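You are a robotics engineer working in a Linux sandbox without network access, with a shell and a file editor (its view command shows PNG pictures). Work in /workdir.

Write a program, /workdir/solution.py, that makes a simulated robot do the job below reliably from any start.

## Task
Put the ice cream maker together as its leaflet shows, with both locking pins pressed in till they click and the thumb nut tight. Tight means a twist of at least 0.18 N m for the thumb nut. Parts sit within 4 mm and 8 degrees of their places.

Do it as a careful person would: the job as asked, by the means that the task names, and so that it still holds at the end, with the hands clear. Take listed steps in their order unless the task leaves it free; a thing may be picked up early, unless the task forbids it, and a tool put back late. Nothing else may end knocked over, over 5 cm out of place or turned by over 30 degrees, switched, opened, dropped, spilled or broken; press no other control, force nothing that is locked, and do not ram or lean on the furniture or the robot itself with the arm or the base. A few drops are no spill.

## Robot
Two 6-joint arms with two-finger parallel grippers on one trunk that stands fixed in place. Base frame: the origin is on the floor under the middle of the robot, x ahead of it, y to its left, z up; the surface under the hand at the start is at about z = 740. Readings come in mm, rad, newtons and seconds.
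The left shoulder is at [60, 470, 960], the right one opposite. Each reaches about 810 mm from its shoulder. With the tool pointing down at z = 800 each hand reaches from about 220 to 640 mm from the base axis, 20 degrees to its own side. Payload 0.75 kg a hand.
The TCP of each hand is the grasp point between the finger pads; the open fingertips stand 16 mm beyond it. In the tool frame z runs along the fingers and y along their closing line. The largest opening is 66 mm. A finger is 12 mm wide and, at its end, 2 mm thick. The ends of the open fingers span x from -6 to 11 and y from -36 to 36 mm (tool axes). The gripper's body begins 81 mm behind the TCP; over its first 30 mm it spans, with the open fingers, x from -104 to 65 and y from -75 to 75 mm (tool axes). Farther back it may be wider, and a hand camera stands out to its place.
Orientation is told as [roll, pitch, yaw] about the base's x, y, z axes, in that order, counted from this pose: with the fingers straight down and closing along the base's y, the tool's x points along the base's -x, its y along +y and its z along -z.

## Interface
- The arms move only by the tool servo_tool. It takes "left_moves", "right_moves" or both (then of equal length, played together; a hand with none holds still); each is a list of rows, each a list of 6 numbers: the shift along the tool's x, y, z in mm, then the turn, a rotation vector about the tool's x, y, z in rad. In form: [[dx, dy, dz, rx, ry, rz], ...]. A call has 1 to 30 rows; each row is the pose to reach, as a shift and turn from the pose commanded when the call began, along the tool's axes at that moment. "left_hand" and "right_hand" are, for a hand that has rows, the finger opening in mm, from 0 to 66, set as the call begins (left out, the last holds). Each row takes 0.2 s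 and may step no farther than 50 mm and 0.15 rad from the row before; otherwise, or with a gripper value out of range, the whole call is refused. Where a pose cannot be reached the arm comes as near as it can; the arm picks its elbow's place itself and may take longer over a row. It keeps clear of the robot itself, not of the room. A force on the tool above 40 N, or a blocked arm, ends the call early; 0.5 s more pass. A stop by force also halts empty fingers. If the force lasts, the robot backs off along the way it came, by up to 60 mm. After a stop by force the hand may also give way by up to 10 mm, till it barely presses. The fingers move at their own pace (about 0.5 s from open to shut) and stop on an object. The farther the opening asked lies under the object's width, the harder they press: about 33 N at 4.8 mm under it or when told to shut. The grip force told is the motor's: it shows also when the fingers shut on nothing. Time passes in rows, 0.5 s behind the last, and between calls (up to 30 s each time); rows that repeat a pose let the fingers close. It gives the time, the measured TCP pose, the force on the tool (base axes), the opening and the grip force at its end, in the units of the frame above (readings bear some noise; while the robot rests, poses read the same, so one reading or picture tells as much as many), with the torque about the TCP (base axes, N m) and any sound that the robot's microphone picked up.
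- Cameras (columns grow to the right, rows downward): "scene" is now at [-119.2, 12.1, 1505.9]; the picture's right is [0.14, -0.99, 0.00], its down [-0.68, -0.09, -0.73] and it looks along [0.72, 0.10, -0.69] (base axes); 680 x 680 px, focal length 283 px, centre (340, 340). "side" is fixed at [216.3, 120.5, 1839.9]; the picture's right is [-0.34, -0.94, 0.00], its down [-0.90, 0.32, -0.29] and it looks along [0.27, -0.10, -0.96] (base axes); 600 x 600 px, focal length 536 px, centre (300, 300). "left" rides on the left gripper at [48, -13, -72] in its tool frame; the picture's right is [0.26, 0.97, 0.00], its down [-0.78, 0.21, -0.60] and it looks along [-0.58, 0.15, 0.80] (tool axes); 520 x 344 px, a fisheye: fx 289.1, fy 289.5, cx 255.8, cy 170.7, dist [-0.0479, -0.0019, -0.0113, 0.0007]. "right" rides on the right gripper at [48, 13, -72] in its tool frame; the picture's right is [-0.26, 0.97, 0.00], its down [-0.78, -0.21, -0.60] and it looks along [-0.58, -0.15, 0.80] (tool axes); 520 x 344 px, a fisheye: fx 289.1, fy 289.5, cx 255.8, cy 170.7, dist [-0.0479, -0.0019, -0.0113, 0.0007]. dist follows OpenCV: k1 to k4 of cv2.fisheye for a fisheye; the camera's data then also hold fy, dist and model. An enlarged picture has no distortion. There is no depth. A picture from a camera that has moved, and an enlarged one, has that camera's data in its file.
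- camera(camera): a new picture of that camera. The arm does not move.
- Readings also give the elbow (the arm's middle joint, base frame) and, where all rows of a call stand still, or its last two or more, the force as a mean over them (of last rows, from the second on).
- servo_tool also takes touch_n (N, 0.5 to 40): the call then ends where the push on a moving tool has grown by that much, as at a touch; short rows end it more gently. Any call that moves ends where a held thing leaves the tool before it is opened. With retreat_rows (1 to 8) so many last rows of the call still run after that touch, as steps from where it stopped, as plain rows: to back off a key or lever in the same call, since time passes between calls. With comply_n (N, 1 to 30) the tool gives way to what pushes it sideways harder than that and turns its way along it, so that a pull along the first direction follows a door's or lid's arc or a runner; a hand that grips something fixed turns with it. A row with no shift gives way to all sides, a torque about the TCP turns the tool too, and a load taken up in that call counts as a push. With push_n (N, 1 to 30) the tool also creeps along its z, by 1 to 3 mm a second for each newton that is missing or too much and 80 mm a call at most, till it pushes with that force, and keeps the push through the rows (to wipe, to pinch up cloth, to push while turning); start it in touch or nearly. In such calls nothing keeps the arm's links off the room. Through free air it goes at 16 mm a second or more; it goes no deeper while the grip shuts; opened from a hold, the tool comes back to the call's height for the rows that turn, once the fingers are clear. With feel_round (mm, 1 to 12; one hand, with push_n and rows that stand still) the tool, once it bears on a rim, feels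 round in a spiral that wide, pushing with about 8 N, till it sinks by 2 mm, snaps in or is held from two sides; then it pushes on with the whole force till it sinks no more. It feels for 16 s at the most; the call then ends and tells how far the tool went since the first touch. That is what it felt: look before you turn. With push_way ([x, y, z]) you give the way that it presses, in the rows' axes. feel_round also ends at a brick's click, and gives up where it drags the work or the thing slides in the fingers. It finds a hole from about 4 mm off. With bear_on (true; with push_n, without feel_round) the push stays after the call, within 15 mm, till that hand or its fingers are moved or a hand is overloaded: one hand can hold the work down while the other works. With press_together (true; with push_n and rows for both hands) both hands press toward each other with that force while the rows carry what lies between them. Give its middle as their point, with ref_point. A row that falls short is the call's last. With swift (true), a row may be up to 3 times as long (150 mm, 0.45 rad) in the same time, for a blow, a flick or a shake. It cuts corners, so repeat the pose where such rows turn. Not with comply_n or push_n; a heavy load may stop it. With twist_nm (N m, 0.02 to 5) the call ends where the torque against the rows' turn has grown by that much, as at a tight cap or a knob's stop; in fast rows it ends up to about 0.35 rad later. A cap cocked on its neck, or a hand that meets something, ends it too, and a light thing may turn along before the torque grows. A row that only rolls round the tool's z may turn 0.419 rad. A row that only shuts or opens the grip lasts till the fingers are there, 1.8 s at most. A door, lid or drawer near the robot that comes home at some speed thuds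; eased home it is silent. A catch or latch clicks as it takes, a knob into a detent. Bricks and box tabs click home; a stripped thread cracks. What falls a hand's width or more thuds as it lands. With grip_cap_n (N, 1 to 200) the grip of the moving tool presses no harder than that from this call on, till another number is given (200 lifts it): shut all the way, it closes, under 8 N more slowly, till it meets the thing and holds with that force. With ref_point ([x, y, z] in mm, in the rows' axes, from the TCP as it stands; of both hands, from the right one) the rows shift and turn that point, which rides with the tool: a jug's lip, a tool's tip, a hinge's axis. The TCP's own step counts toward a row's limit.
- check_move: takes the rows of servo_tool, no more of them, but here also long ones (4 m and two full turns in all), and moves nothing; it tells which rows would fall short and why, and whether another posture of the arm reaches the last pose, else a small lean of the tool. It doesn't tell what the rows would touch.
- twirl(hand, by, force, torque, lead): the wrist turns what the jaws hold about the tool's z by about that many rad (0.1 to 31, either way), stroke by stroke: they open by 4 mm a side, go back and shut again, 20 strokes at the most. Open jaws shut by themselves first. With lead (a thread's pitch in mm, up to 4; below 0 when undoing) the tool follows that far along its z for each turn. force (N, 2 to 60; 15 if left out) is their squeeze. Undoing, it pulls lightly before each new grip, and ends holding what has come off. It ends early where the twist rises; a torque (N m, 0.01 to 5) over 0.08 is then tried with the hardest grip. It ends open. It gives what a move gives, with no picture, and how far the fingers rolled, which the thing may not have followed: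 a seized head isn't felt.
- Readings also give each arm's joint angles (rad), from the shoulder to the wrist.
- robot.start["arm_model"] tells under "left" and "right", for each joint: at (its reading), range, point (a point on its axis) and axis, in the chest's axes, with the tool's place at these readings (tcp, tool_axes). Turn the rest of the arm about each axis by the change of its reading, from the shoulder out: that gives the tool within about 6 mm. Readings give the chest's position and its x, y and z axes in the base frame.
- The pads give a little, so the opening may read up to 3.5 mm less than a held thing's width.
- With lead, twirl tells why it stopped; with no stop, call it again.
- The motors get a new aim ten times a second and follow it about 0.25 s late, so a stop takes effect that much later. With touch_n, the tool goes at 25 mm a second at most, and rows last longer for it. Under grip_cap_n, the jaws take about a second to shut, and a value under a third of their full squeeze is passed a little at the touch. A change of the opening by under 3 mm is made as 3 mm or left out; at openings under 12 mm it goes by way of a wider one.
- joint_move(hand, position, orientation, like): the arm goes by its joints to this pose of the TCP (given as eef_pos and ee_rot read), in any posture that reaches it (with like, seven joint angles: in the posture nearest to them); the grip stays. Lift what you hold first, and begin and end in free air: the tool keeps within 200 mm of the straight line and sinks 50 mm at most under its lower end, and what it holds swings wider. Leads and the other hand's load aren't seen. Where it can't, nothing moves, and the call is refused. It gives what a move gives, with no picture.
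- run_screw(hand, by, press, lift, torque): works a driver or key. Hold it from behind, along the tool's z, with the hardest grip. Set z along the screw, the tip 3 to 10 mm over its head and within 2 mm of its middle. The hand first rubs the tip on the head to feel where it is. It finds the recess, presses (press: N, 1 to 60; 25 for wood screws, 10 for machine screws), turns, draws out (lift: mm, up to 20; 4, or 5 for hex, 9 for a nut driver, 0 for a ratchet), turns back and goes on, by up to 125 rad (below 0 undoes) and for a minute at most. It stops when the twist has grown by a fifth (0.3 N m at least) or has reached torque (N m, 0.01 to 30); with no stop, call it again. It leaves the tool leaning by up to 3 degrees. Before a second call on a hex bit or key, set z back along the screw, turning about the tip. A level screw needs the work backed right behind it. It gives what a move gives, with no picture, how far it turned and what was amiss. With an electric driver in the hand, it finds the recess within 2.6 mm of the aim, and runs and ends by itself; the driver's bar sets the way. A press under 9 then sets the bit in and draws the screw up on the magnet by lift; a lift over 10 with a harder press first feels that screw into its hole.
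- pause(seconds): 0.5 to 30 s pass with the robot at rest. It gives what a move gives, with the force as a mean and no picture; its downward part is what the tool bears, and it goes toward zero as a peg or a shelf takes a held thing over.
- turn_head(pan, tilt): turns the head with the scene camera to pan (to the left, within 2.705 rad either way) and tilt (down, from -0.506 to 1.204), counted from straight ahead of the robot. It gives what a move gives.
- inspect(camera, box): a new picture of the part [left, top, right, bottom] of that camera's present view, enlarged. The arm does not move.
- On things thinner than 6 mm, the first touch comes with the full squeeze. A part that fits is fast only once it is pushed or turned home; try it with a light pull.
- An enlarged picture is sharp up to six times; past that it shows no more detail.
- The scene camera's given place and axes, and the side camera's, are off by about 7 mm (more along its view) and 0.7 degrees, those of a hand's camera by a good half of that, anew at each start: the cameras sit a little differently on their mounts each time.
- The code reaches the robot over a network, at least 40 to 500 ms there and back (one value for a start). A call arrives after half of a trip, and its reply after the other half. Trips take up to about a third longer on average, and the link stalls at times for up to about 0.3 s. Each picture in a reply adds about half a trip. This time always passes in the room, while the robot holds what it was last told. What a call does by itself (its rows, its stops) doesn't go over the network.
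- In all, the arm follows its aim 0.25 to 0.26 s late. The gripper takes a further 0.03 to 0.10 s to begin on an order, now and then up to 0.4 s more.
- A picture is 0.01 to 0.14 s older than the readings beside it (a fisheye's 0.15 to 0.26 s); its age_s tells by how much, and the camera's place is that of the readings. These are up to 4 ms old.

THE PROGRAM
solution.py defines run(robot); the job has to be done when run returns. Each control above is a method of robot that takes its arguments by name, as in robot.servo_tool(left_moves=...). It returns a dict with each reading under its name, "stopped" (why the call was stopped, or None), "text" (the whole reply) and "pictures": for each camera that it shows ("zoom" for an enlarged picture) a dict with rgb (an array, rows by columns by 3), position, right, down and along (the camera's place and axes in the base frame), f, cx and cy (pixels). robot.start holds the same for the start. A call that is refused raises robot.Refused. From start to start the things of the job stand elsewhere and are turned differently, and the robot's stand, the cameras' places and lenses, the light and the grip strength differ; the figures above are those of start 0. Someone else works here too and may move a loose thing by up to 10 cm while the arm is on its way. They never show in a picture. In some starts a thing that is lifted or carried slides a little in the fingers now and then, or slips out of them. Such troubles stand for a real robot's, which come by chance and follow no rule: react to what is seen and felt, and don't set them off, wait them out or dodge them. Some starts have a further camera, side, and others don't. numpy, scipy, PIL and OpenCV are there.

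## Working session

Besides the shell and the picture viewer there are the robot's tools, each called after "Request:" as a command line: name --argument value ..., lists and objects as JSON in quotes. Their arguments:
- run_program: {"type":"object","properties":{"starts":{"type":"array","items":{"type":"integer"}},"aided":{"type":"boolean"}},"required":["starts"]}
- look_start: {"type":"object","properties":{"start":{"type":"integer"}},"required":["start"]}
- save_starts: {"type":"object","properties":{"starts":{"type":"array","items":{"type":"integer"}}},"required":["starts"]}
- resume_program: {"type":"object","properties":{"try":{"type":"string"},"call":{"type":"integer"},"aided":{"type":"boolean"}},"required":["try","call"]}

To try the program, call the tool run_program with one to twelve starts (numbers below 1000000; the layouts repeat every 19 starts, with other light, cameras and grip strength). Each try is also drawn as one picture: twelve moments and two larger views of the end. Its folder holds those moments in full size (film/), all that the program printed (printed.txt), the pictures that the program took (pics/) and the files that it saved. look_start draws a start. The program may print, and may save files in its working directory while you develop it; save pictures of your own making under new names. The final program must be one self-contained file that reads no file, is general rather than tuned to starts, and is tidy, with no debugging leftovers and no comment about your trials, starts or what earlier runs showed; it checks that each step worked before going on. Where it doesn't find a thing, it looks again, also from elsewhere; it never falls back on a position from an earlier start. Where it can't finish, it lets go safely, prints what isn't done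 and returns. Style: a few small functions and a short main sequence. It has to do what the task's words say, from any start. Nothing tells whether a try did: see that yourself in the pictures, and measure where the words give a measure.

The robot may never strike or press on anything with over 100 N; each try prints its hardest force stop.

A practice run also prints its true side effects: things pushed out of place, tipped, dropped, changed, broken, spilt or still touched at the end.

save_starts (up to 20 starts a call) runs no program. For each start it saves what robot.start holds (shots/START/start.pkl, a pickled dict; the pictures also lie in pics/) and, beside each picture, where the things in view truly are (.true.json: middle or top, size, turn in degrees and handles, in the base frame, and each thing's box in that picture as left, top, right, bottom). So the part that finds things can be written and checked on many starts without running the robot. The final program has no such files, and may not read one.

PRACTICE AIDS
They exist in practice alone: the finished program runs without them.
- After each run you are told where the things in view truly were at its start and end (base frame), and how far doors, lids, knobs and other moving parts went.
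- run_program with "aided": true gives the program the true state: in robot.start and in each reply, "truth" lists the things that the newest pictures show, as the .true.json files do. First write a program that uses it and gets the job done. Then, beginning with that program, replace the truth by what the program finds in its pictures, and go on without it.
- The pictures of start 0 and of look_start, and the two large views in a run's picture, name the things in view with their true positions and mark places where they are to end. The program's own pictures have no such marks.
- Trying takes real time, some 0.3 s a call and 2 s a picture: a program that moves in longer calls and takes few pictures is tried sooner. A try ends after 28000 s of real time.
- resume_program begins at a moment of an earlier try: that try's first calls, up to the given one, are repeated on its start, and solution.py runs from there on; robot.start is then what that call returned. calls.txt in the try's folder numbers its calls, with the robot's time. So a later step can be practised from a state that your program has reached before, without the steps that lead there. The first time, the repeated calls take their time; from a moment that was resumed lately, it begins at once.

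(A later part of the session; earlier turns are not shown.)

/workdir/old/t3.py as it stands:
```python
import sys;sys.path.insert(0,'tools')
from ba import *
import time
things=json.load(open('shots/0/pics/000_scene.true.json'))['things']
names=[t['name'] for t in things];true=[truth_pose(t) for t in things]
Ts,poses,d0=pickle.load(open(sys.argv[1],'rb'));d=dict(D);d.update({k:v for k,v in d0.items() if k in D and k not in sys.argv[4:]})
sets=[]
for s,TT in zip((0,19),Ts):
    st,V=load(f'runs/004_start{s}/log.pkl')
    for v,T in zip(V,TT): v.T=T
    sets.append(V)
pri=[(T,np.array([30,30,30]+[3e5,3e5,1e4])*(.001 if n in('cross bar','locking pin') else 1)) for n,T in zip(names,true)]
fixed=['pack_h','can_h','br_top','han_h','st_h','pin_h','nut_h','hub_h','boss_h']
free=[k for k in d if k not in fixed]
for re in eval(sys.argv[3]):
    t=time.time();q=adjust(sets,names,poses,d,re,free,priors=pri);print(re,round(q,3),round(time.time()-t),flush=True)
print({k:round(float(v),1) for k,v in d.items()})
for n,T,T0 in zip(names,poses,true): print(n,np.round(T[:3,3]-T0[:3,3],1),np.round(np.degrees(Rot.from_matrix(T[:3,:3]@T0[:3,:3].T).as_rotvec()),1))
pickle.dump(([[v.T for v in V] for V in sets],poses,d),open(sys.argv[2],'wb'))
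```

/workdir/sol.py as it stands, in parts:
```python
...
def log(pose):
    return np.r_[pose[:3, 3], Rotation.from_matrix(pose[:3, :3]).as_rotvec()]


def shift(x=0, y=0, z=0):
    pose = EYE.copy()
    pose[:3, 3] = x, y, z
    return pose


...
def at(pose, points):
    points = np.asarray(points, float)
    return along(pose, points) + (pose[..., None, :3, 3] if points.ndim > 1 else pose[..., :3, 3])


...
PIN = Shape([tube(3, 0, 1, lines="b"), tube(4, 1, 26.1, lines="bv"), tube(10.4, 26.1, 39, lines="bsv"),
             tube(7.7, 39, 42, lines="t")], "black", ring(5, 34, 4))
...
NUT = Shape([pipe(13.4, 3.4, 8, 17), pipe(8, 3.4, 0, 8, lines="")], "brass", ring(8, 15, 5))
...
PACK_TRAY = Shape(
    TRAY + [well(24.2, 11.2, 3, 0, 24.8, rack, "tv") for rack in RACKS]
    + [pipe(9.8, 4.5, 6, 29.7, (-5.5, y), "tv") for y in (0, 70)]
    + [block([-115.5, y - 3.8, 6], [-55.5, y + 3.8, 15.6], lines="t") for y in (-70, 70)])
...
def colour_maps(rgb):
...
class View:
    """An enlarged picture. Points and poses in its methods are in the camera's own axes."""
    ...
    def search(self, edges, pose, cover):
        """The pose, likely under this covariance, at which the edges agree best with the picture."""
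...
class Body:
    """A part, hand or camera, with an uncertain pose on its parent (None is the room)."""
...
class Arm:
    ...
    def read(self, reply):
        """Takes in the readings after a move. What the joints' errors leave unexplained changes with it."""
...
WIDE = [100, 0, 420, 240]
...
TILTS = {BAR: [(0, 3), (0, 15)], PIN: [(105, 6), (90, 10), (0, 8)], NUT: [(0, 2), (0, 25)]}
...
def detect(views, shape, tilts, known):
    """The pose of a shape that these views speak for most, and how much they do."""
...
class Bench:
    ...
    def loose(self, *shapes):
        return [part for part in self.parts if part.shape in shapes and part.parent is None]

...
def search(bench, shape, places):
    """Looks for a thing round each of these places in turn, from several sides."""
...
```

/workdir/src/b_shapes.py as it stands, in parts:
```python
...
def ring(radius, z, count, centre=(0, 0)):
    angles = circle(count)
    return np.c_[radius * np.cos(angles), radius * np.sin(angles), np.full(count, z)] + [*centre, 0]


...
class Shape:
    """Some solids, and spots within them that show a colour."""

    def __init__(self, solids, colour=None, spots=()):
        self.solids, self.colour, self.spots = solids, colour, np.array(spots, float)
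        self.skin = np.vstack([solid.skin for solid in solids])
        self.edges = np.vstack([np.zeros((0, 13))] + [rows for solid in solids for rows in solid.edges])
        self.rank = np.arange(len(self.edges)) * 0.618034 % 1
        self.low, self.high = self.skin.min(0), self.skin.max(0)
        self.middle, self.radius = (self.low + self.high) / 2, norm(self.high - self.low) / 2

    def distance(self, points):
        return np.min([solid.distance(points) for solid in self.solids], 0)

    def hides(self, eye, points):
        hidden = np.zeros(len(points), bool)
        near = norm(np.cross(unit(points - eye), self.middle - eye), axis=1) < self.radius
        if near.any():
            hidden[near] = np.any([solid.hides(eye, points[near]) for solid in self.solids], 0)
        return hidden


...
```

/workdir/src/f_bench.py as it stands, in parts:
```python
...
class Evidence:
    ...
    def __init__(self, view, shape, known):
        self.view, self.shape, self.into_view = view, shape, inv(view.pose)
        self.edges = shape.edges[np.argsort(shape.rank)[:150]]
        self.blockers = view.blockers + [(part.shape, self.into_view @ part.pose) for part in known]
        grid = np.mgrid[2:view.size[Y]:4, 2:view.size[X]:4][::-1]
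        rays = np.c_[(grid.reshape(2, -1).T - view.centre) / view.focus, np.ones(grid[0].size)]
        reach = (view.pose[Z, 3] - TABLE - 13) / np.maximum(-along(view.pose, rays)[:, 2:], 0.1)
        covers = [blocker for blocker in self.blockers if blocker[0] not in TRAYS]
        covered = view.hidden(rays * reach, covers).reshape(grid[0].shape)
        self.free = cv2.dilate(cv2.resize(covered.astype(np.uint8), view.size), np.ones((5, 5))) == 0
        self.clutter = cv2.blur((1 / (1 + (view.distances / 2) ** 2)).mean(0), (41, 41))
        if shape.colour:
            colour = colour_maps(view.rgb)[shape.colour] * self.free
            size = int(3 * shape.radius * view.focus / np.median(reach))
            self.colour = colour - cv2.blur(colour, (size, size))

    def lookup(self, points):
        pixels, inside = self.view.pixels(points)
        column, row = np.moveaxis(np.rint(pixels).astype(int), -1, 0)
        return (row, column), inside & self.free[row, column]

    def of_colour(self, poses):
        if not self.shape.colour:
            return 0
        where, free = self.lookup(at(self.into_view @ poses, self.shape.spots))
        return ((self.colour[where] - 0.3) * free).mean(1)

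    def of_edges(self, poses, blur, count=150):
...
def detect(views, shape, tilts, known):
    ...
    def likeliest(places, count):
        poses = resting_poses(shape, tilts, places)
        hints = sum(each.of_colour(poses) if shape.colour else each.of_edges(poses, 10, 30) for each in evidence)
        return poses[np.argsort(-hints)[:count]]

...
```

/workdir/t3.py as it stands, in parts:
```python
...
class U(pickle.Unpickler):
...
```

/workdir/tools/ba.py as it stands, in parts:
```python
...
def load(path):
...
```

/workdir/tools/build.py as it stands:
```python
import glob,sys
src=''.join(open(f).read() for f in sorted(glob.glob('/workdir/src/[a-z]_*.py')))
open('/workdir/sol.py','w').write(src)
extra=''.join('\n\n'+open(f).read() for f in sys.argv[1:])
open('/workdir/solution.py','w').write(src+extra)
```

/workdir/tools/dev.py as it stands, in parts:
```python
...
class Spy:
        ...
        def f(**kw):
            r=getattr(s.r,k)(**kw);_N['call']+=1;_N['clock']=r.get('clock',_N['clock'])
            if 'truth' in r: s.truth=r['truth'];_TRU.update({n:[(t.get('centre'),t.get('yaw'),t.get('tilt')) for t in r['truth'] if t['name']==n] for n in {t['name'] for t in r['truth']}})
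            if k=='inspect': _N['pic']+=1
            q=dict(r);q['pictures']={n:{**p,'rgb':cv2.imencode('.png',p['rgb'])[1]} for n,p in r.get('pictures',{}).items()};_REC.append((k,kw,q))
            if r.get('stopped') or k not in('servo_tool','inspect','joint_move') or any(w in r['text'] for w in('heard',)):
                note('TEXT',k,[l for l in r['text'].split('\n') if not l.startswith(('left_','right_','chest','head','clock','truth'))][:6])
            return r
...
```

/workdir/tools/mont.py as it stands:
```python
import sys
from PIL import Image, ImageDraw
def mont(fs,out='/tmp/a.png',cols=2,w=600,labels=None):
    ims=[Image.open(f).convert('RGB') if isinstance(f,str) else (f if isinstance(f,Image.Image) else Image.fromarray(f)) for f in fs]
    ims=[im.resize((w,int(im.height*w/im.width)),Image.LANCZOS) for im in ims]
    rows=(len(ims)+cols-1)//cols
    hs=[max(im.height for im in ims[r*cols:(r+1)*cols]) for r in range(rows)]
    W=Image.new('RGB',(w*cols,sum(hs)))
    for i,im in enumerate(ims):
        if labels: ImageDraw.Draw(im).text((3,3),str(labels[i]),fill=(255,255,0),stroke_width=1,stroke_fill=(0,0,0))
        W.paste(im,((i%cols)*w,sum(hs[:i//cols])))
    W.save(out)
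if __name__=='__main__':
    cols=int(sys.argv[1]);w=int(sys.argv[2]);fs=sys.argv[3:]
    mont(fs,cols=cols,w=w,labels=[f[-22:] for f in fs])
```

```bash
cd /workdir && awk -F'[][ ]' '$2>=340 && $2<=420' runs/031_start133/log.txt | grep "LOOK\|SINK\|pic " | cut -c1-250 | head -40; cd runs/031_start133;  python3 ../../tools/mont.py 3 560 v10[3-8].jpg
```

```text
[346 822 1463] SINK locking pin (-4, 4) False [ 1.3 -2.2 -1.3  0.3 -0.2  0.3]
[351 845 1510]   pic 97 left f867 locking pin 0.80 [ 3.1  0.8 -1.8 -1.  -0.1  0. ]
[353 849 1517]   pic 98 left f1104 locking pin 0.86 [ 0.2  0.7 -0.4  0.9 -0.   0. ]
[360 866 1552]   pic 99 left f458 tub 0.86 [-2.   0.2  0.4 -0.1  0.1 -0.1]
[360 866 1552]   pic 99 left f458 locking pin 0.89 [ 0.5 -0.9  0.6  0.5 -1.2  0. ]
[360 866 1553]   pic 100 scene f2108 tub 0.62 [ 0.8 -0.3  0.   0.  -0.  -0.3]
[360 866 1553]   pic 100 scene f2108 locking pin 0.79 [ 0.6 -0.1  0.5  0.1  0.1 -0.1]
[360 866 1553] LOOK locking pin [-0.4 -0.9 44.3  1.1 -0.5 -0.3] base [313.6  20.3 739.7  -0.   -0.1 177.2] hand [-27.1   0.3 -32.2  39.8  38.5  83.2] TRUE ([409.0, 15.0, 938.0], 61.0, 1) est-true [ 3.6 -1.   0.4]
[363 871 1565]   pic 101 left f457 tub 0.62 [-0.6 -0.9  0.5  0.   0.   0.2]
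[363 871 1565]   pic 101 left f457 locking pin 0.90 [-0.1 -0.  -0.1  0.1  0.  -0. ]
[363 871 1566]   pic 102 scene f2108 tub 0.63 [ 0.7  0.6  0.   0.  -0.  -0.1]
[363 871 1566]   pic 102 scene f2108 locking pin 0.76 [ 0.2  0.6  0.5 -0.1  0.  -0. ]
[363 871 1566] LOOK locking pin [ 0.6  0.5 32.1  0.1  0.2 -0.1] base [313.6  20.4 739.7  -0.   -0.1 177.3] hand [-27.2   0.3 -32.1  39.7  38.5  83.2] TRUE ([411.0, 16.0, 926.0], 61.0, 0) est-true [ 3.3 -0.4  0.1]
[370 886 1597] SINK locking pin (22.7,) True [-0.5 -0.3 21.8 -0.   0.3  0. ]
[377 898 1642] SINK locking pin (10.7,) False [ 1.3 -1.1 15.2 -0.5 -0.5 -0.1]
[380 900 1654]   pic 103 left f457 tub 0.77 [-0.6 -0.9 -0.1  0.2 -0.1  0.3]
[380 900 1654]   pic 103 left f457 locking pin 0.77 [ 0.  -0.4 -0.1 -0.1 -0.1  0. ]
[380 900 1654]   pic 104 scene f2127 tub 0.62 [ 0.7  0.8  0.   0.  -0.  -0. ]
[380 900 1655]   pic 104 scene f2127 locking pin 0.66 [-0.   1.3  0.3  0.1  0.   0.1]
[380 900 1655] LOOK locking pin [-0.5  0.6 13.6  0.4  0.5 -0.3] base [313.4  20.5 739.7  -0.   -0.1 177.6] hand [-27.3   0.2 -31.9  39.8  38.6  83.2] TRUE ([410.0, 18.0, 907.0], 62.0, 1) est-true [ 3.1 -1.4  0.6]
[387 916 1691] SINK locking pin (10.7,) False [ 1.4 -1.1 15.4 -0.5 -0.5  0.1]
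[390 917 1702]   pic 105 left f457 tub 0.72 [-0.5 -0.4  0.4  0.1 -0.1  0.2]
[390 917 1702]   pic 105 left f457 locking pin 0.91 [-0.1 -0.5 -0.1 -0.   0.1 -0. ]
[390 917 1703]   pic 106 scene f2108 tub 0.61 [ 0.7  0.6  0.   0.  -0.  -0.1]
[390 917 1703]   pic 106 scene f2108 locking pin 0.68 [0.3 1.  0.5 0.1 0.1 0. ]
[390 917 1703] LOOK locking pin [ 1.2  0.6 18.3  0.1  0.3 -0.3] base [313.4  20.3 739.7  -0.   -0.1 177.8] hand [-27.4   0.1 -31.8  39.8  38.9  83.2] TRUE ([412.0, 17.0, 912.0], 62.0, 1) est-true [ 2.7 -0.6  0.4]
[395 928 1731] SINK locking pin (10.7,) False [ 0.8  0.2 15.5 -0.2 -0.6 -0. ]
[398 930 1741]   pic 107 left f457 tub 0.77 [-0.7 -0.1  0.3  0.1 -0.   0.4]
[398 930 1741]   pic 107 left f457 locking pin 0.91 [-0.  -0.4 -0.1 -0.2  0.   0. ]
[398 930 1741]   pic 108 scene f2108 tub 0.61 [ 0.8  0.2  0.   0.   0.  -0.3]
[398 930 1742]   pic 108 scene f2108 locking pin 0.63 [0.3 0.8 0.5 0.1 0.1 0. ]
[398 930 1742] LOOK locking pin [-0.   0.9 20.5 -0.1  0.4 -0.1] base [313.4  20.3 739.7  -0.   -0.1 177.9] hand [-27.3   0.1 -31.8  39.7  39.   83.3] TRUE ([411.0, 18.0, 914.0], 62.0, 1) est-true [ 2.7 -0.8  0.5]
[407 949 1791] SINK locking pin (10.7,) False [ 2.3 -1.9 15.4 -0.4 -0.4  0.2]
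[410 951 1801]   pic 109 left f457 tub 0.68 [-0.7 -0.2  0.2  0.1 -0.   0.2]
[410 951 1801]   pic 109 left f457 locking pin 0.86 [-0.  -0.5 -0.2  0.  -0.  -0. ]
[410 951 1802]   pic 110 scene f2127 tub 0.61 [ 0.7  0.3  0.   0.   0.  -0.3]
[410 951 1802]   pic 110 scene f2127 locking pin 0.67 [0.2 0.9 0.4 0.  0.1 0.1]
[410 951 1802] LOOK locking pin [ 1.5 -0.5 16.3  0.2  0.5  0.2] base [313.4  20.3 739.7  -0.   -0.1 177.9] hand [-27.4   0.  -31.9  39.7  39.1  83.2] TRUE ([412.0, 16.0, 910.0], 62.0, 1) est-true [ 2.7 -0.7  0.4]
[417 965 1844] SINK locking pin (10.7,) False [ 1.7  0.1 15.5 -0.3 -0.7  0.1]
[420 967 1857]   pic 111 left f458 tub 0.70 [-0.4 -0.5 -0.1  0.1 -0.   0. ]
```

View /tmp/a.png

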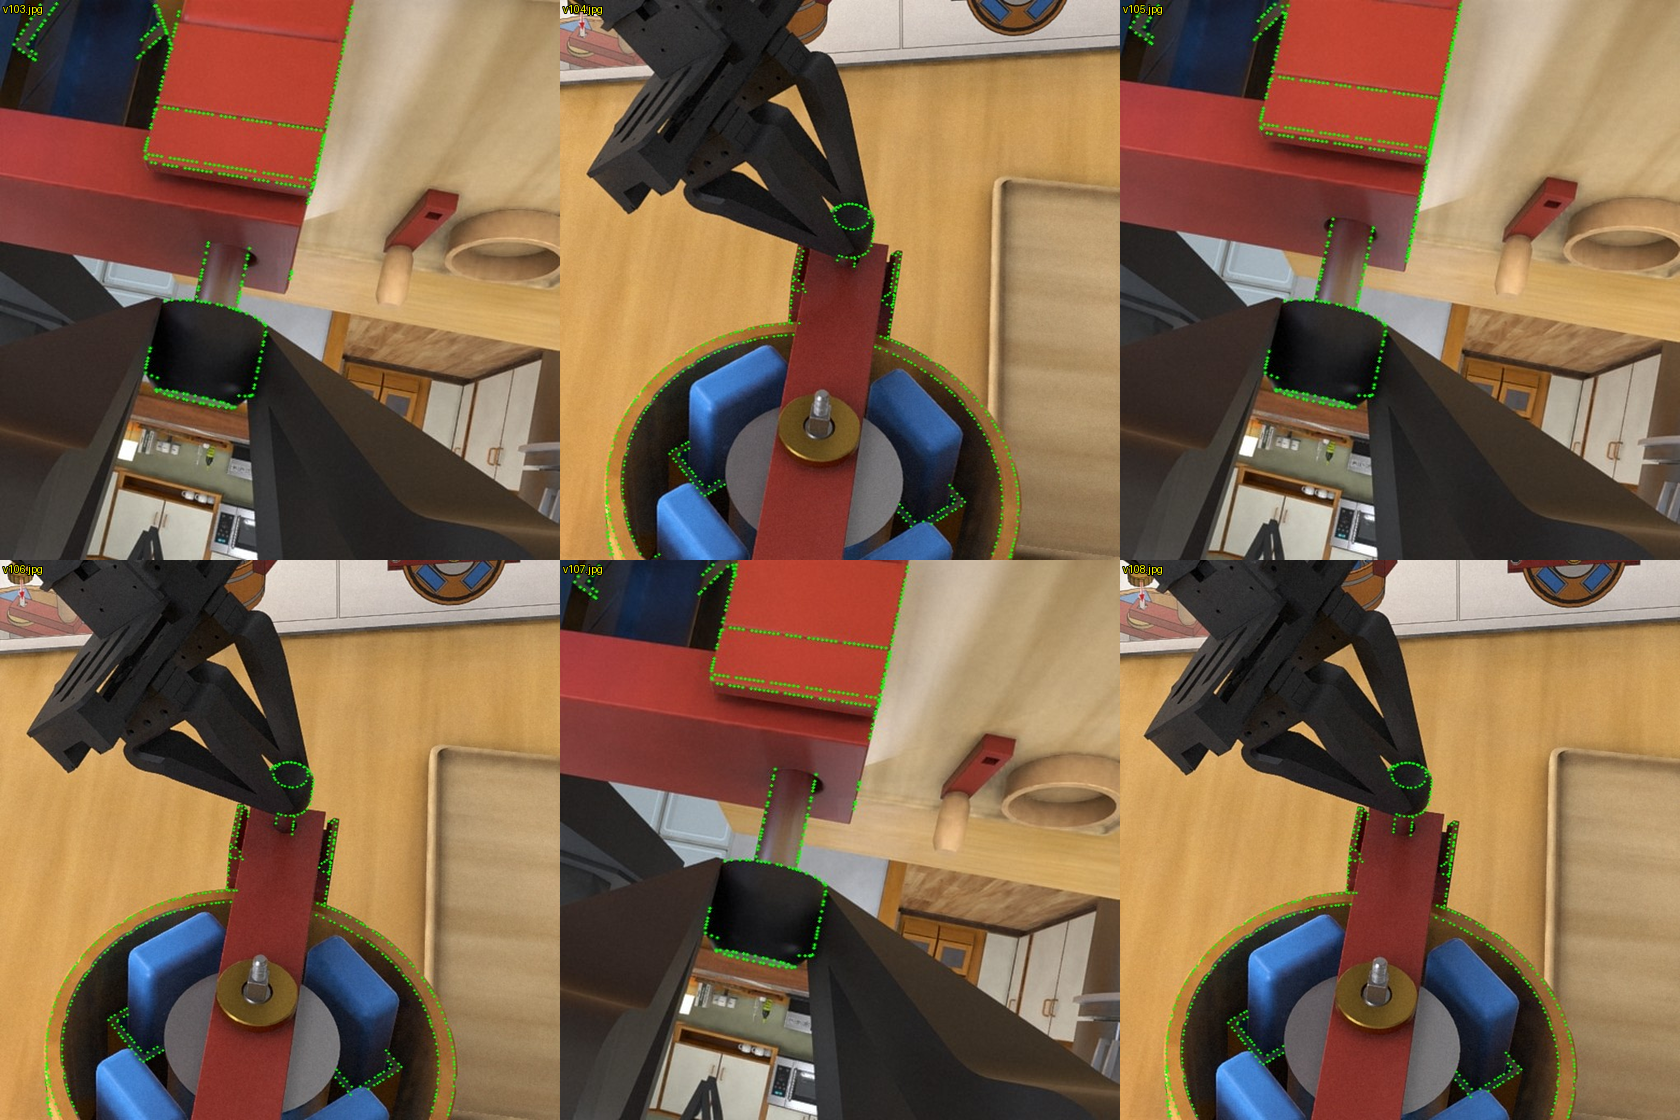

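```bash
cd /workdir && awk -F'[][ ]' '$2>=616 && $2<=790' runs/031_start144/log.txt | grep "LOOK\|SINK\|Trouble\|detect\|plan\|SIGHT\|grip" | cut -c1-240 | head -50; python3 - <<'E'
import glob,re,collections
C=collections.defaultdict(list)
for d in sorted(glob.glob('runs/031*')):
    n=0
    for l in open(d+'/log.txt'):
        m=re.search(r'SINK (.*) \((\S+),\) (True|False)',l)
        if m:
            n+=1
            if m[3]=='True': C[m[1],m[2][:5]].append(n);n=0
        if 'Trouble' in l: n=0
for k,v in C.items(): print(k,v)
E
```

```text
[616 1157 2550] detect thumb nut 3 1.98 [481. 280. 754.] tilt 2 0.9s
[616 1157 2551] plan left thumb nut [481. 279. 745.] cost 1.18 w 26.40 40.40 pitch 8 q [-0.4  0.7  1.5 -0.1  1.   2.4] [-1.   0.6  1.2 -0.1  1.3  0.4] 0.9s
[619 1172 2572] SIGHT thumb nut tilt 4 TRUE ([483.0, 282.0, 754.0], 110.0, 0) est-true [-2.1 -2.6 -0.4]
[621 1175 2577] SIGHT thumb nut tilt 5 TRUE ([483.0, 282.0, 754.0], 110.0, 0) est-true [-2.1 -2.3  0.2]
[623 1180 2584] grip left 0 26.40 33.20 [2.0, -0.4, 0.2]
[627 1187 2603] LOOK thumb nut [ 1.6 -1.7 61.5  2.4  0.6 -1. ] base [  -0.3    0.6   17.3   -0.     0.9 -178. ] hand [ -3.   -1.  -19.   -2.6   5.1 -75.3] TRUE ([336.0, 15.0, 987.0], -174.0, 5) est-true [-4.8  0.6  1.2]
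[630 1191 2615] LOOK thumb nut [-1.6  1.3 15.7  0.2  0.4 -0.1] base [  -0.3    0.6   17.3   -0.     0.8 -178. ] hand [ -2.9  -1.  -18.8  -2.4   5.1 -75.3] TRUE ([341.0, 14.0, 941.0], -174.0, 2) est-true [-5.9 -0.   1.3]
[635 1200 2641] SINK thumb nut (6.5,) False [-0.3  2.  11.6  1.  -0.1  0. ]
[638 1202 2649] LOOK thumb nut [-2.3  0.9 17.7 -1.7  0.7 -0. ] base [  -0.3    0.6   17.3   -0.     0.8 -177.9] hand [ -3.2  -1.  -18.7  -3.8   6.5 -75.3] TRUE ([341.0, 14.0, 943.0], -175.0, 2) est-true [-5.6  0.3  1.4]
[644 1213 2681] SINK thumb nut (6.5,) False [-1.   1.7 11.6  0.9  0.1 -0. ]
[647 1214 2689] LOOK thumb nut [-0.7 -0.4 16.7 -1.7  0.4 -0.2] base [  -0.3    0.6   17.3   -0.     0.7 -177.9] hand [ -3.4  -1.  -18.6  -4.9   7.7 -75.2] TRUE ([339.0, 14.0, 942.0], -176.0, 2) est-true [-5.6  0.7  1.4]
[651 1222 2709] SINK thumb nut (6.5,) False [ 0.3  1.7 11.5  1.  -0.  -0.1]
[654 1223 2718] LOOK thumb nut [-1.   0.1 17.2 -1.8  0.7 -0.3] base [  -0.3    0.6   17.3    0.     0.7 -177.9] hand [ -3.7  -1.  -18.5  -6.2   9.2 -75.1] TRUE ([339.0, 14.0, 943.0], -177.0, 2) est-true [-5.1  0.3  0.9]
[658 1231 2742] SINK thumb nut (6.5,) False [-0.8  1.1 11.3  0.8  0.1 -0.1]
[661 1232 2749] LOOK thumb nut [-1.3  0.7 16.8 -2.   0.6 -0. ] base [  -0.3    0.6   17.3    0.     0.7 -177.9] hand [ -4.1  -1.  -18.2  -7.7  10.8 -75. ] TRUE ([340.0, 14.0, 943.0], -178.0, 2) est-true [-5.6 -0.1  0.5]
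[666 1242 2776] SINK thumb nut (6.5,) False [ 0.5 -0.1  6.8  0.7 -0.2  0.1]
[669 1244 2786] LOOK thumb nut [-0.1  0.  15.8 -1.2  0.3  0. ] base [  -0.4    0.6   17.3    0.     0.7 -177.9] hand [ -4.4  -1.  -18.   -8.6  11.8 -75. ] TRUE ([339.0, 14.0, 942.0], -180.0, 1) est-true [-6.   0.   0.5]
[674 1252 2804] SINK thumb nut (6.5,) False [ 1.2  2.9 11.8  0.9 -0.  -0.2]
[677 1254 2811] LOOK thumb nut [-1.9  1.9 16.4  0.5 -0.2 -0.8] base [  -0.4    0.4   17.8    0.2    0.3 -177. ] hand [ -5.1  -1.  -17.2  -8.5  11.6 -75. ] TRUE ([341.0, 12.0, 942.0], 179.0, 2) est-true [-6.   1.   1.6]
[682 1263 2838] SINK thumb nut (6.5,) False [-1.2  1.5 11.8  1.   0.1 -0.2]
[685 1265 2846] LOOK thumb nut [-2.2  1.5 16.9 -0.3 -0.  -0.6] base [  -0.2    0.4   17.7    0.3    0.3 -176.3] hand [ -5.3  -1.1 -16.9  -8.7  11.8 -75. ] TRUE ([341.0, 12.0, 942.0], 179.0, 3) est-true [-5.9  1.4  2. ]
[693 1278 2885] SINK thumb nut (6.5,) False [ 0.2 -0.7  7.4  0.6  0.  -0. ]
[696 1280 2897] Trouble: the thumb nut is not where it should be
[697 1282 2901] grip left 0 25.20 32.90 [-1.7, 2.8, -2.8]
[698 1284 2903] plan left thumb nut [332.  14. 946.] cost 3.30 w 25.20 35.20 pitch 14 q [-1.   0.5  1.2 -0.1  1.2  0.3] [-0.2  0.5  2.1 -0.4  0.7  1.9] 0.1s
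[708 1302 2937] SINK thumb nut (-4, 4) False [-2.3  0.6  2.   0.1  0.6 -0.3]
[716 1313 2953] plan left thumb nut [396. 338. 746.] cost 1.10 w 26.40 40.40 pitch 8 q [-0.3  0.5  2.  -0.1  0.8  2.4] [-1.   0.6  1.2 -0.   1.3  0.3] 0.9s
[719 1323 2964] SIGHT thumb nut tilt 4 TRUE ([403.0, 336.0, 754.0], 149.0, 0) est-true [-1.1 -0.1  2.8]
[719 1323 2965] plan left thumb nut [402. 336. 748.] cost 0.92 w 26.40 40.40 pitch 8 q [-0.3  0.5  2.  -0.1  0.7  2.3] [-1.   0.6  1.2 -0.   1.3  0.3] 1.0s
[721 1327 2971] SIGHT thumb nut tilt 4 TRUE ([403.0, 336.0, 754.0], 149.0, 0) est-true [-1.4 -0.5  2.6]
[723 1330 2975] SIGHT thumb nut tilt 4 TRUE ([403.0, 336.0, 754.0], 149.0, 0) est-true [-1.4 -0.6  2.6]
[725 1335 2980] grip left 0 25.90 33.00 [2.5, -1.0, -0.2]
[729 1341 2996] LOOK thumb nut [ 2.5 -2.9 55.9 -2.7  2.9  0.2] base [   0.2    0.2   17.9    0.3    0.7 -176.7] hand [ -4.   -1.6 -20.3  -4.1  10.7 -30.1] TRUE ([336.0, 11.0, 981.0], -137.0, 3) est-true [-5.4  1.1  2.2]
[732 1346 3006] LOOK thumb nut [-0.2  1.8 12.9 -0.1  0.2 -0.1] base [   0.1    0.2   17.9    0.3    0.7 -176.7] hand [ -4.   -1.5 -20.3  -4.   10.8 -30.1] TRUE ([342.0, 14.0, 938.0], -137.0, 7) est-true [-6.8 -0.2  2.2]
[735 1352 3020] SINK thumb nut (6.5,) False [ 1.1  1.7 12.9  0.6 -0.5 -0. ]
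[738 1354 3028] LOOK thumb nut [-1.1  1.1 14.8 -0.   0.3  0. ] base [   0.1    0.2   17.9    0.3    0.6 -176.7] hand [ -4.1  -1.5 -20.3  -4.   10.9 -30.1] TRUE ([342.0, 14.0, 940.0], -137.0, 7) est-true [-7.2  0.6  2.1]
[745 1366 3053] SINK thumb nut (6.5,) False [ 1.6  2.  12.7  0.8 -0.7  0.1]
[748 1367 3061] LOOK thumb nut [-0.1  1.6 16.8  0.2 -0.3 -0.3] base [   0.1    0.2   17.9    0.3    0.6 -176.7] hand [ -4.3  -1.5 -20.   -3.8  10.5 -30.1] TRUE ([341.0, 13.0, 942.0], -139.0, 2) est-true [-6.2  0.7  2.1]
[752 1375 3079] SINK thumb nut (6.5,) False [ 2.6  0.8 11.   0.5 -0.6 -0.1]
[755 1376 3087] LOOK thumb nut [-0.9  2.  14.3 -0.2  0.8  0.1] base [   0.1    0.2   17.9    0.3    0.6 -176.7] hand [ -4.3  -1.4 -20.4  -3.9  11.1 -30.1] TRUE ([341.0, 14.0, 941.0], -144.0, 8) est-true [-5.6  0.1  0.6]
[760 1385 3105] SINK thumb nut (6.5,) False [ 2.4  3.1 10.7  0.7 -0.7  0. ]
[763 1386 3111] LOOK thumb nut [ 0.3  1.3 14.8 -0.4  0.5 -0.1] base [   0.1    0.2   17.9    0.3    0.6 -176.7] hand [ -4.4  -1.4 -20.3  -4.   11.5 -30.1] TRUE ([340.0, 13.0, 941.0], -144.0, 7) est-true [-5.5  0.3  1.1]
[768 1395 3127] SINK thumb nut (6.5,) False [ 1.   1.4 10.9  0.8 -0.7  0. ]
[771 1397 3134] LOOK thumb nut [-0.8  0.3 17.7  0.   0.4 -0. ] base [   0.1    0.2   17.9    0.3    0.6 -176.7] hand [ -4.5  -1.4 -20.3  -4.1  12.  -30.1] TRUE ([341.0, 13.0, 945.0], -144.0, 6) est-true [-7.1  1.4  0. ]
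[778 1409 3155] SINK thumb nut (6.5,) False [ 2.3  1.8 10.6  0.6 -0.5 -0. ]
[781 1410 3162] LOOK thumb nut [ 2.2  3.4 18.3 -0.   0.2 -0.1] base [   0.1    0.2   17.9    0.3    0.6 -176.7] hand [ -4.6  -1.4 -20.2  -4.2  12.3 -30.1] TRUE ([342.0, 11.0, 945.0], -144.0, 6) est-true [-6.1 -0.   0.6]
[789 1424 3186] SINK thumb nut (6.5,) False [ 1.1  3.  10.8  0.9 -0.9  0.2]
('can', '67') [1, 1, 1, 1, 1, 1, 1, 1, 1, 1, 1, 1]
('can', '25.5') [1, 1, 1, 1, 1, 1, 1, 1, 1, 1, 1, 1]
('ice pack', '63') [1, 1, 1, 1, 1, 1, 1, 1, 1, 1, 1, 1, 1, 1, 1, 1, 1, 1, 1, 1, 1, 1, 1, 1, 1, 3, 1, 1, 1, 1, 1, 1, 1, 1, 1, 1, 1, 1, 1, 1, 1, 1, 1, 1, 1, 1, 1, 1]
('dasher', '107') [1, 1, 1, 1, 1, 1, 1, 1, 1, 1, 1, 1]
('dasher', '22.5') [1, 1, 1, 1, 1, 1, 1, 1, 1, 1, 1, 1]
('lid', 'np.fl') [1, 1, 1, 1, 1, 1, 1, 1, 1, 1, 1, 1, 1, 1, 1, 1, 1, 1, 1, 1, 1, 1, 1, 1, 1, 1, 1, 1, 1, 1, 1, 1, 1, 1, 1, 1]
('lid', '2.0') [1, 1, 1, 1, 1, 1, 1, 1, 1, 1, 1, 1]
('cross bar', 'np.fl') [1, 1, 1, 1, 1, 1, 1, 1, 1, 1, 1, 1, 1, 1, 1, 1, 1, 1, 1, 1, 1, 1, 1, 1, 1, 1, 1, 1, 1, 1, 1, 1, 1, 1, 1, 1]
('cross bar', '3.7') [1, 1, 1, 1, 1, 1, 1, 1, 1, 1, 1, 1]
('locking pin', '22.7') [1, 1, 1, 3, 1, 1, 3, 1, 1, 6, 1, 1, 1, 8, 6, 1, 1, 1, 1, 1, 1, 1, 1, 1, 1, 2, 6, 1, 1, 1, 1, 1]
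('locking pin', '10.7') [1, 2, 3, 1, 6, 1, 1, 1, 3, 9, 1, 12, 2, 4, 2, 1, 4, 1, 3, 3, 2, 1, 2, 1]
('crank', '17.6') [1, 1, 1, 1, 7, 1, 1, 1, 1, 1, 1, 1]
('crank', '6') [1, 1, 1, 1, 1, 1, 1, 1, 1, 1, 1, 1]
('thumb nut', '6.5') [1, 5, 1, 1, 1, 11, 6, 1, 1, 1, 1, 3]
```

```bash
cd /workdir && cp -r src old/src_031 && python3 - <<'E'
import re
def sub(f,a,b,n=1):
    s=open('src/'+f).read(); assert s.count(a)>=1,(f,a); open('src/'+f,'w').write(s.replace(a,b) if n==0 else s.replace(a,b,n))

# shapes: several colours
sub('b_shapes.py','''    """Some solids, and spots within them that show a colour."""

    def __init__(self, solids, colour=None, spots=()):
        self.solids, self.colour, self.spots = solids, colour, np.array(spots, float)
''','''    """Some solids, and for each of their colours some spots within them that show it."""

    def __init__(self, solids, **spots):
        self.solids, self.spots = solids, spots
''')
s=open('src/b_shapes.py').read()
s=re.sub(r'"(red|blue|grey|steel|black|brass)", ',r'\1=',s)
s=s.replace('black=ring(5, 34, 4))','black=ring(5, 34, 4), steel=[[0, 0, 8], [0, 0, 18]])')
open('src/b_shapes.py','w').write(s)
sub('f_bench.py','''        if shape.colour:
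            colour = colour_maps(view.rgb)[shape.colour] * self.free
            size = int(3 * shape.radius * view.focus / np.median(reach))
            self.colour = colour - cv2.blur(colour, (size, size))
''','''        size = int(3 * shape.radius * view.focus / np.median(reach))
        colours = {name: image * self.free for name, image in colour_maps(view.rgb).items() if name in shape.spots}
        self.colours = {name: image - cv2.blur(image, (size, size)) for name, image in colours.items()}
''')
sub('f_bench.py','''        if not self.shape.colour:
            return 0
        where, free = self.lookup(at(self.into_view @ poses, self.shape.spots))
        return ((self.colour[where] - 0.3) * free).mean(1)
''','''        support, poses = 0, self.into_view @ poses
        for (name, spots), weight, chance in zip(self.shape.spots.items(), (1, 0.5), (0.3, 0.15)):
            where, free = self.lookup(at(poses, spots))
            support += weight * ((self.colours[name][where] - chance) * free).mean(1)
        return support
''')
sub('f_bench.py','if shape.colour else','if shape.spots else')
E
cat tools/redo.py tools/both.sh
```

```text
import sys;sys.path[:0]=['/workdir/tools','/workdir']
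from stock import *
from t3 import U
def views_of(run,b):
    st,rec=pickle.load(open(run+'/rec.pkl','rb'))
    cams=[e for e in b.belief.estimates if isinstance(e,Body) and e.name in('left','right') and e.shape is None and e.parent is None]
    V=[]
    for k,kw,r in rec:
        if k!='inspect': continue
        p=r['pictures']['zoom'];p={**p,'rgb':cv2.imdecode(p['rgb'],1)}
        if kw['camera']=='scene':
            v=View(p,b.scene);v.blockers=[(s,inv(v.pose)@q) for a in b.arms for s,q in a.blockers()]
        else:
            v=View(p,cams.pop(0));a=[a for a in b.arms if a.name==kw['camera']][0]
            v.blockers=[(f.shape,inv(a.camera.pose)@f.pose) for f in a.fingers]
        V.append(v)
    return V
def report(run,b,LOG,t):
    n,T=truth(run)
    off=at(b.tub.pose,TUB.middle)-[x['centre'] for x in T if x['name']==TN[TUB]][0];out=[]
    for p in b.parts:
        c=[x for x in T if x['name']==TN[p.shape]];m=at(p.pose,p.shape.middle)-off
        if p.shape in STOCK and abs(heading_of(p.pose))>.5: out.append('TURNED '+TN[p.shape])
        if not c: continue
        x=min(c,key=lambda x:norm(m-x['centre']));e=norm(m-x['centre']);tilt=np.degrees(np.arccos(min(1,p.pose[2,2])))
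        if e>10 or abs(tilt-x['tilt'])>12: out.append('BAD %s e%.0f tilt %.0f/%d'%(p.name,e,tilt,x['tilt']))
    for s in TN:
        if len(b.loose(s))<(sum(v.count(s) for v in STOCK.values()) or 1): out.append('MISSING '+NAMES[s])
    print(run[5:],'L%d'%n,'%.0fs'%(time.time()-t),out,'weak',[(NAMES[s],round(float(v),2)) for s,v in LOG if v<0.42],flush=True)
if __name__=='__main__':
  D=sol.detect;LOG=[]
  def d(views,shape,*a):
    p,s=D(views,shape,*a);LOG.append((shape,s/len(views)));return p,s
  sol.detect=d;only=[getattr(sol,x) for x in sys.argv[1].split(',')]
  for run in sys.argv[2:]:
    b=U(open(run+'/ck_stock.pkl','rb')).load();V=views_of(run,b);LOG.clear();t=time.time()
    b.parts=[p for p in b.parts if p.shape not in only]
    for tray,views in((PACK_TRAY,[V[1]]+V[-8:-5]),(CAN_TRAY,[V[-5]]+V[-3:])):
        for s in STOCK[tray]:
            if s in only: b.find(s,views)
        b.square_up(b.loose(tray)[0],views)
    report(run,b,LOG,t)
export OMP_NUM_THREADS=1 OPENBLAS_NUM_THREADS=1
(python3 "$@" runs/028_start11[4-9] runs/028_start12[0-3] > /tmp/s1.txt 2>&1 &  python3 "$@" runs/028_start12[45] runs/029_* > /tmp/s2.txt 2>&1; wait); cat /tmp/s1.txt /tmp/s2.txt
```

```bash
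cd /workdir && cat t3.py | head -20; cat > tools/redo2.py <<'E'
import sys,glob,pickle,time,re;sys.path[:0]=['/workdir/tools','/workdir']
import sol
from sol import *
from t3 import U
TN={PIN:'locking pin',NUT:'thumb nut'}
for run in sys.argv[1:]:
    cks=sorted(glob.glob(run+'/ck_1[0-3]_*.pkl'),key=lambda f:int(f[:-4].split('_')[-1]))
    b=U(open(cks[0],'rb')).load();last=int(cks[0][:-4].split('_')[-1])
    st,rec=pickle.load(open(run+'/rec.pkl','rb'))
    cams=[e for e in b.belief.estimates if isinstance(e,Body) and e.name in('left','right') and e.shape is None and e.parent is None]
    cam={i:cams.pop(0) for i,(k,kw,r) in enumerate(rec[:last]) if k=='inspect' and kw['box']==WIDE}
    calls=sorted({int(l[1:].split()[0]) for l in open(run+'/log.txt') if 'detect locking pin 5' in l})
    for n in [n for n in calls if n<last][1:2]:
        idx=[i for i in range(n) if rec[i][0]=='inspect'][-5:];V=[]
        for i in idx:
            p=rec[i][2]['pictures']['zoom'];p={**p,'rgb':cv2.imdecode(p['rgb'],1)}
            v=View(p,cam.get(i,b.scene));a=b.arms[0]
            if i in cam: v.blockers=[(f.shape,inv(a.camera.pose)@f.pose@shift(y=s*(66-a.opening)/2)) for s,f in zip((-1,1),a.fingers)]
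            V.append(v)
        T=[t for i in idx for t in rec[i][2]['truth']]
        tray=b.loose(PACK_TRAY)[0];off=tray.pose[:3,3]+[0,0,15]-[t for t in T if t['name']=='ice pack tray'][0]['centre']
        out=[]
        for rep in range(2):
          known=[p for p in b.parts if p.shape not in TN]
          for s in (NUT,PIN,PIN):
            pose,sup=detect(V,s,TILTS[s],known);m=at(pose,s.middle)-off
            known.append(Body(b.belief,'x',s,None,pose))
            t=min([t for t in T if t['name']==TN[s]],key=lambda t:norm(m-t['centre']))
            e=norm(m-t['centre']);dt=np.degrees(np.arccos(pose[2,2]))-t['tilt']
            out.append('%s%.2f e%.0f t%.0f'%('BAD ' if e>8 or abs(dt)>20 else '',sup/5,e,dt))
        print(run[-3:],out,flush=True)
E
python3 tools/build.py >/dev/null; export OMP_NUM_THREADS=1 OPENBLAS_NUM_THREADS=1; (python3 tools/redo2.py runs/031_start13* runs/031_start141 runs/031_start144 > /tmp/s1.txt 2>&1 & python3 tools/redo2.py runs/031_start14[6-9] runs/031_start15* > /tmp/s2.txt 2>&1; wait); cat /tmp/s1.txt /tmp/s2.txt
```

```text
import sys,pickle,os,json
sys.path[:0]=['/workdir']
from sol import *
np.set_printoptions(precision=2,suppress=True,linewidth=200)
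import sol
class U(pickle.Unpickler):
    def persistent_load(s,k): return None if k=='robot' else getattr(sol,k[6:]) if k.startswith('class ') else {'F0':FINGERS[0],'F1':FINGERS[1]}.get(k) or getattr(sol,k)
if __name__=='__main__':
  b=U(open('runs/015_start41/ck_pin.pkl','rb')).load()
  for p in b.parts: print(p.name,p.pose[:3,3],np.degrees(np.arctan2(p.pose[1,0],p.pose[0,0])))
  st,rec=pickle.load(open('runs/018_start41/rec.pkl','rb'))
  print([(k,v) for r in rec for k,v in r[2].items() if 'snap' in str(v) and k!='text'])
  for s in range(19):
    T=json.load(open('shots/%d/pics/000_scene.true.json'%s))['things']
    print(s,[(t['centre'][:2],t['yaw']) for t in T if t['name'] in('ice cream tub','hand crank','dasher')])
133 ['BAD 0.72 e9 t5', 'BAD 0.67 e9 t-8', 'BAD 0.64 e9 t-4', 'BAD 0.71 e9 t5', 'BAD 0.63 e9 t-6', 'BAD 0.75 e9 t-7']
134 ['0.62 e1 t1', '0.78 e4 t-0', '0.56 e4 t-7', '0.59 e1 t3', '0.76 e5 t1', 'BAD 0.41 e4 t-25']
136 ['0.71 e2 t6', '0.60 e3 t-0', '0.68 e2 t4', '0.71 e2 t6', '0.66 e2 t-0', '0.60 e3 t0']
137 ['0.52 e5 t-0', 'BAD 0.63 e8 t-9', '0.59 e3 t4', '0.50 e5 t-0', '0.63 e4 t3', 'BAD 0.67 e9 t-8']
141 ['0.45 e2 t-1', '0.75 e1 t-3', '0.78 e0 t-3', '0.50 e2 t3', '0.75 e2 t-6', '0.78 e1 t-5']
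144 ['0.64 e3 t19', '0.65 e2 t1', '0.63 e2 t5', '0.64 e2 t11', '0.71 e1 t2', '0.60 e2 t5']
146 ['0.57 e3 t4', '0.64 e2 t-8', '0.64 e3 t-6', '0.59 e3 t8', '0.65 e3 t-6', '0.69 e2 t-10']
147 ['0.37 e1 t0', '0.81 e2 t-5', '0.63 e1 t-2', '0.40 e1 t5', '0.90 e1 t-2', '0.59 e1 t-0']
148 ['BAD 0.35 e9 t-2', 'BAD 0.70 e8 t-3', 'BAD 0.37 e10 t2', 'BAD 0.34 e9 t0', '0.74 e8 t-7', 'BAD 0.41 e14 t5']
149 ['0.69 e3 t2', '0.44 e4 t-9', '0.41 e3 t-4', '0.70 e3 t5', '0.44 e3 t-2', '0.44 e3 t-3']
150 ['0.62 e2 t6', '0.73 e1 t0', '0.27 e3 t3', '0.56 e2 t5', '0.73 e1 t1', '0.28 e3 t2']
151 ['0.63 e0 t0', '0.60 e2 t5', '0.69 e3 t0', '0.64 e0 t4', '0.56 e1 t1', '0.71 e3 t-3']
```

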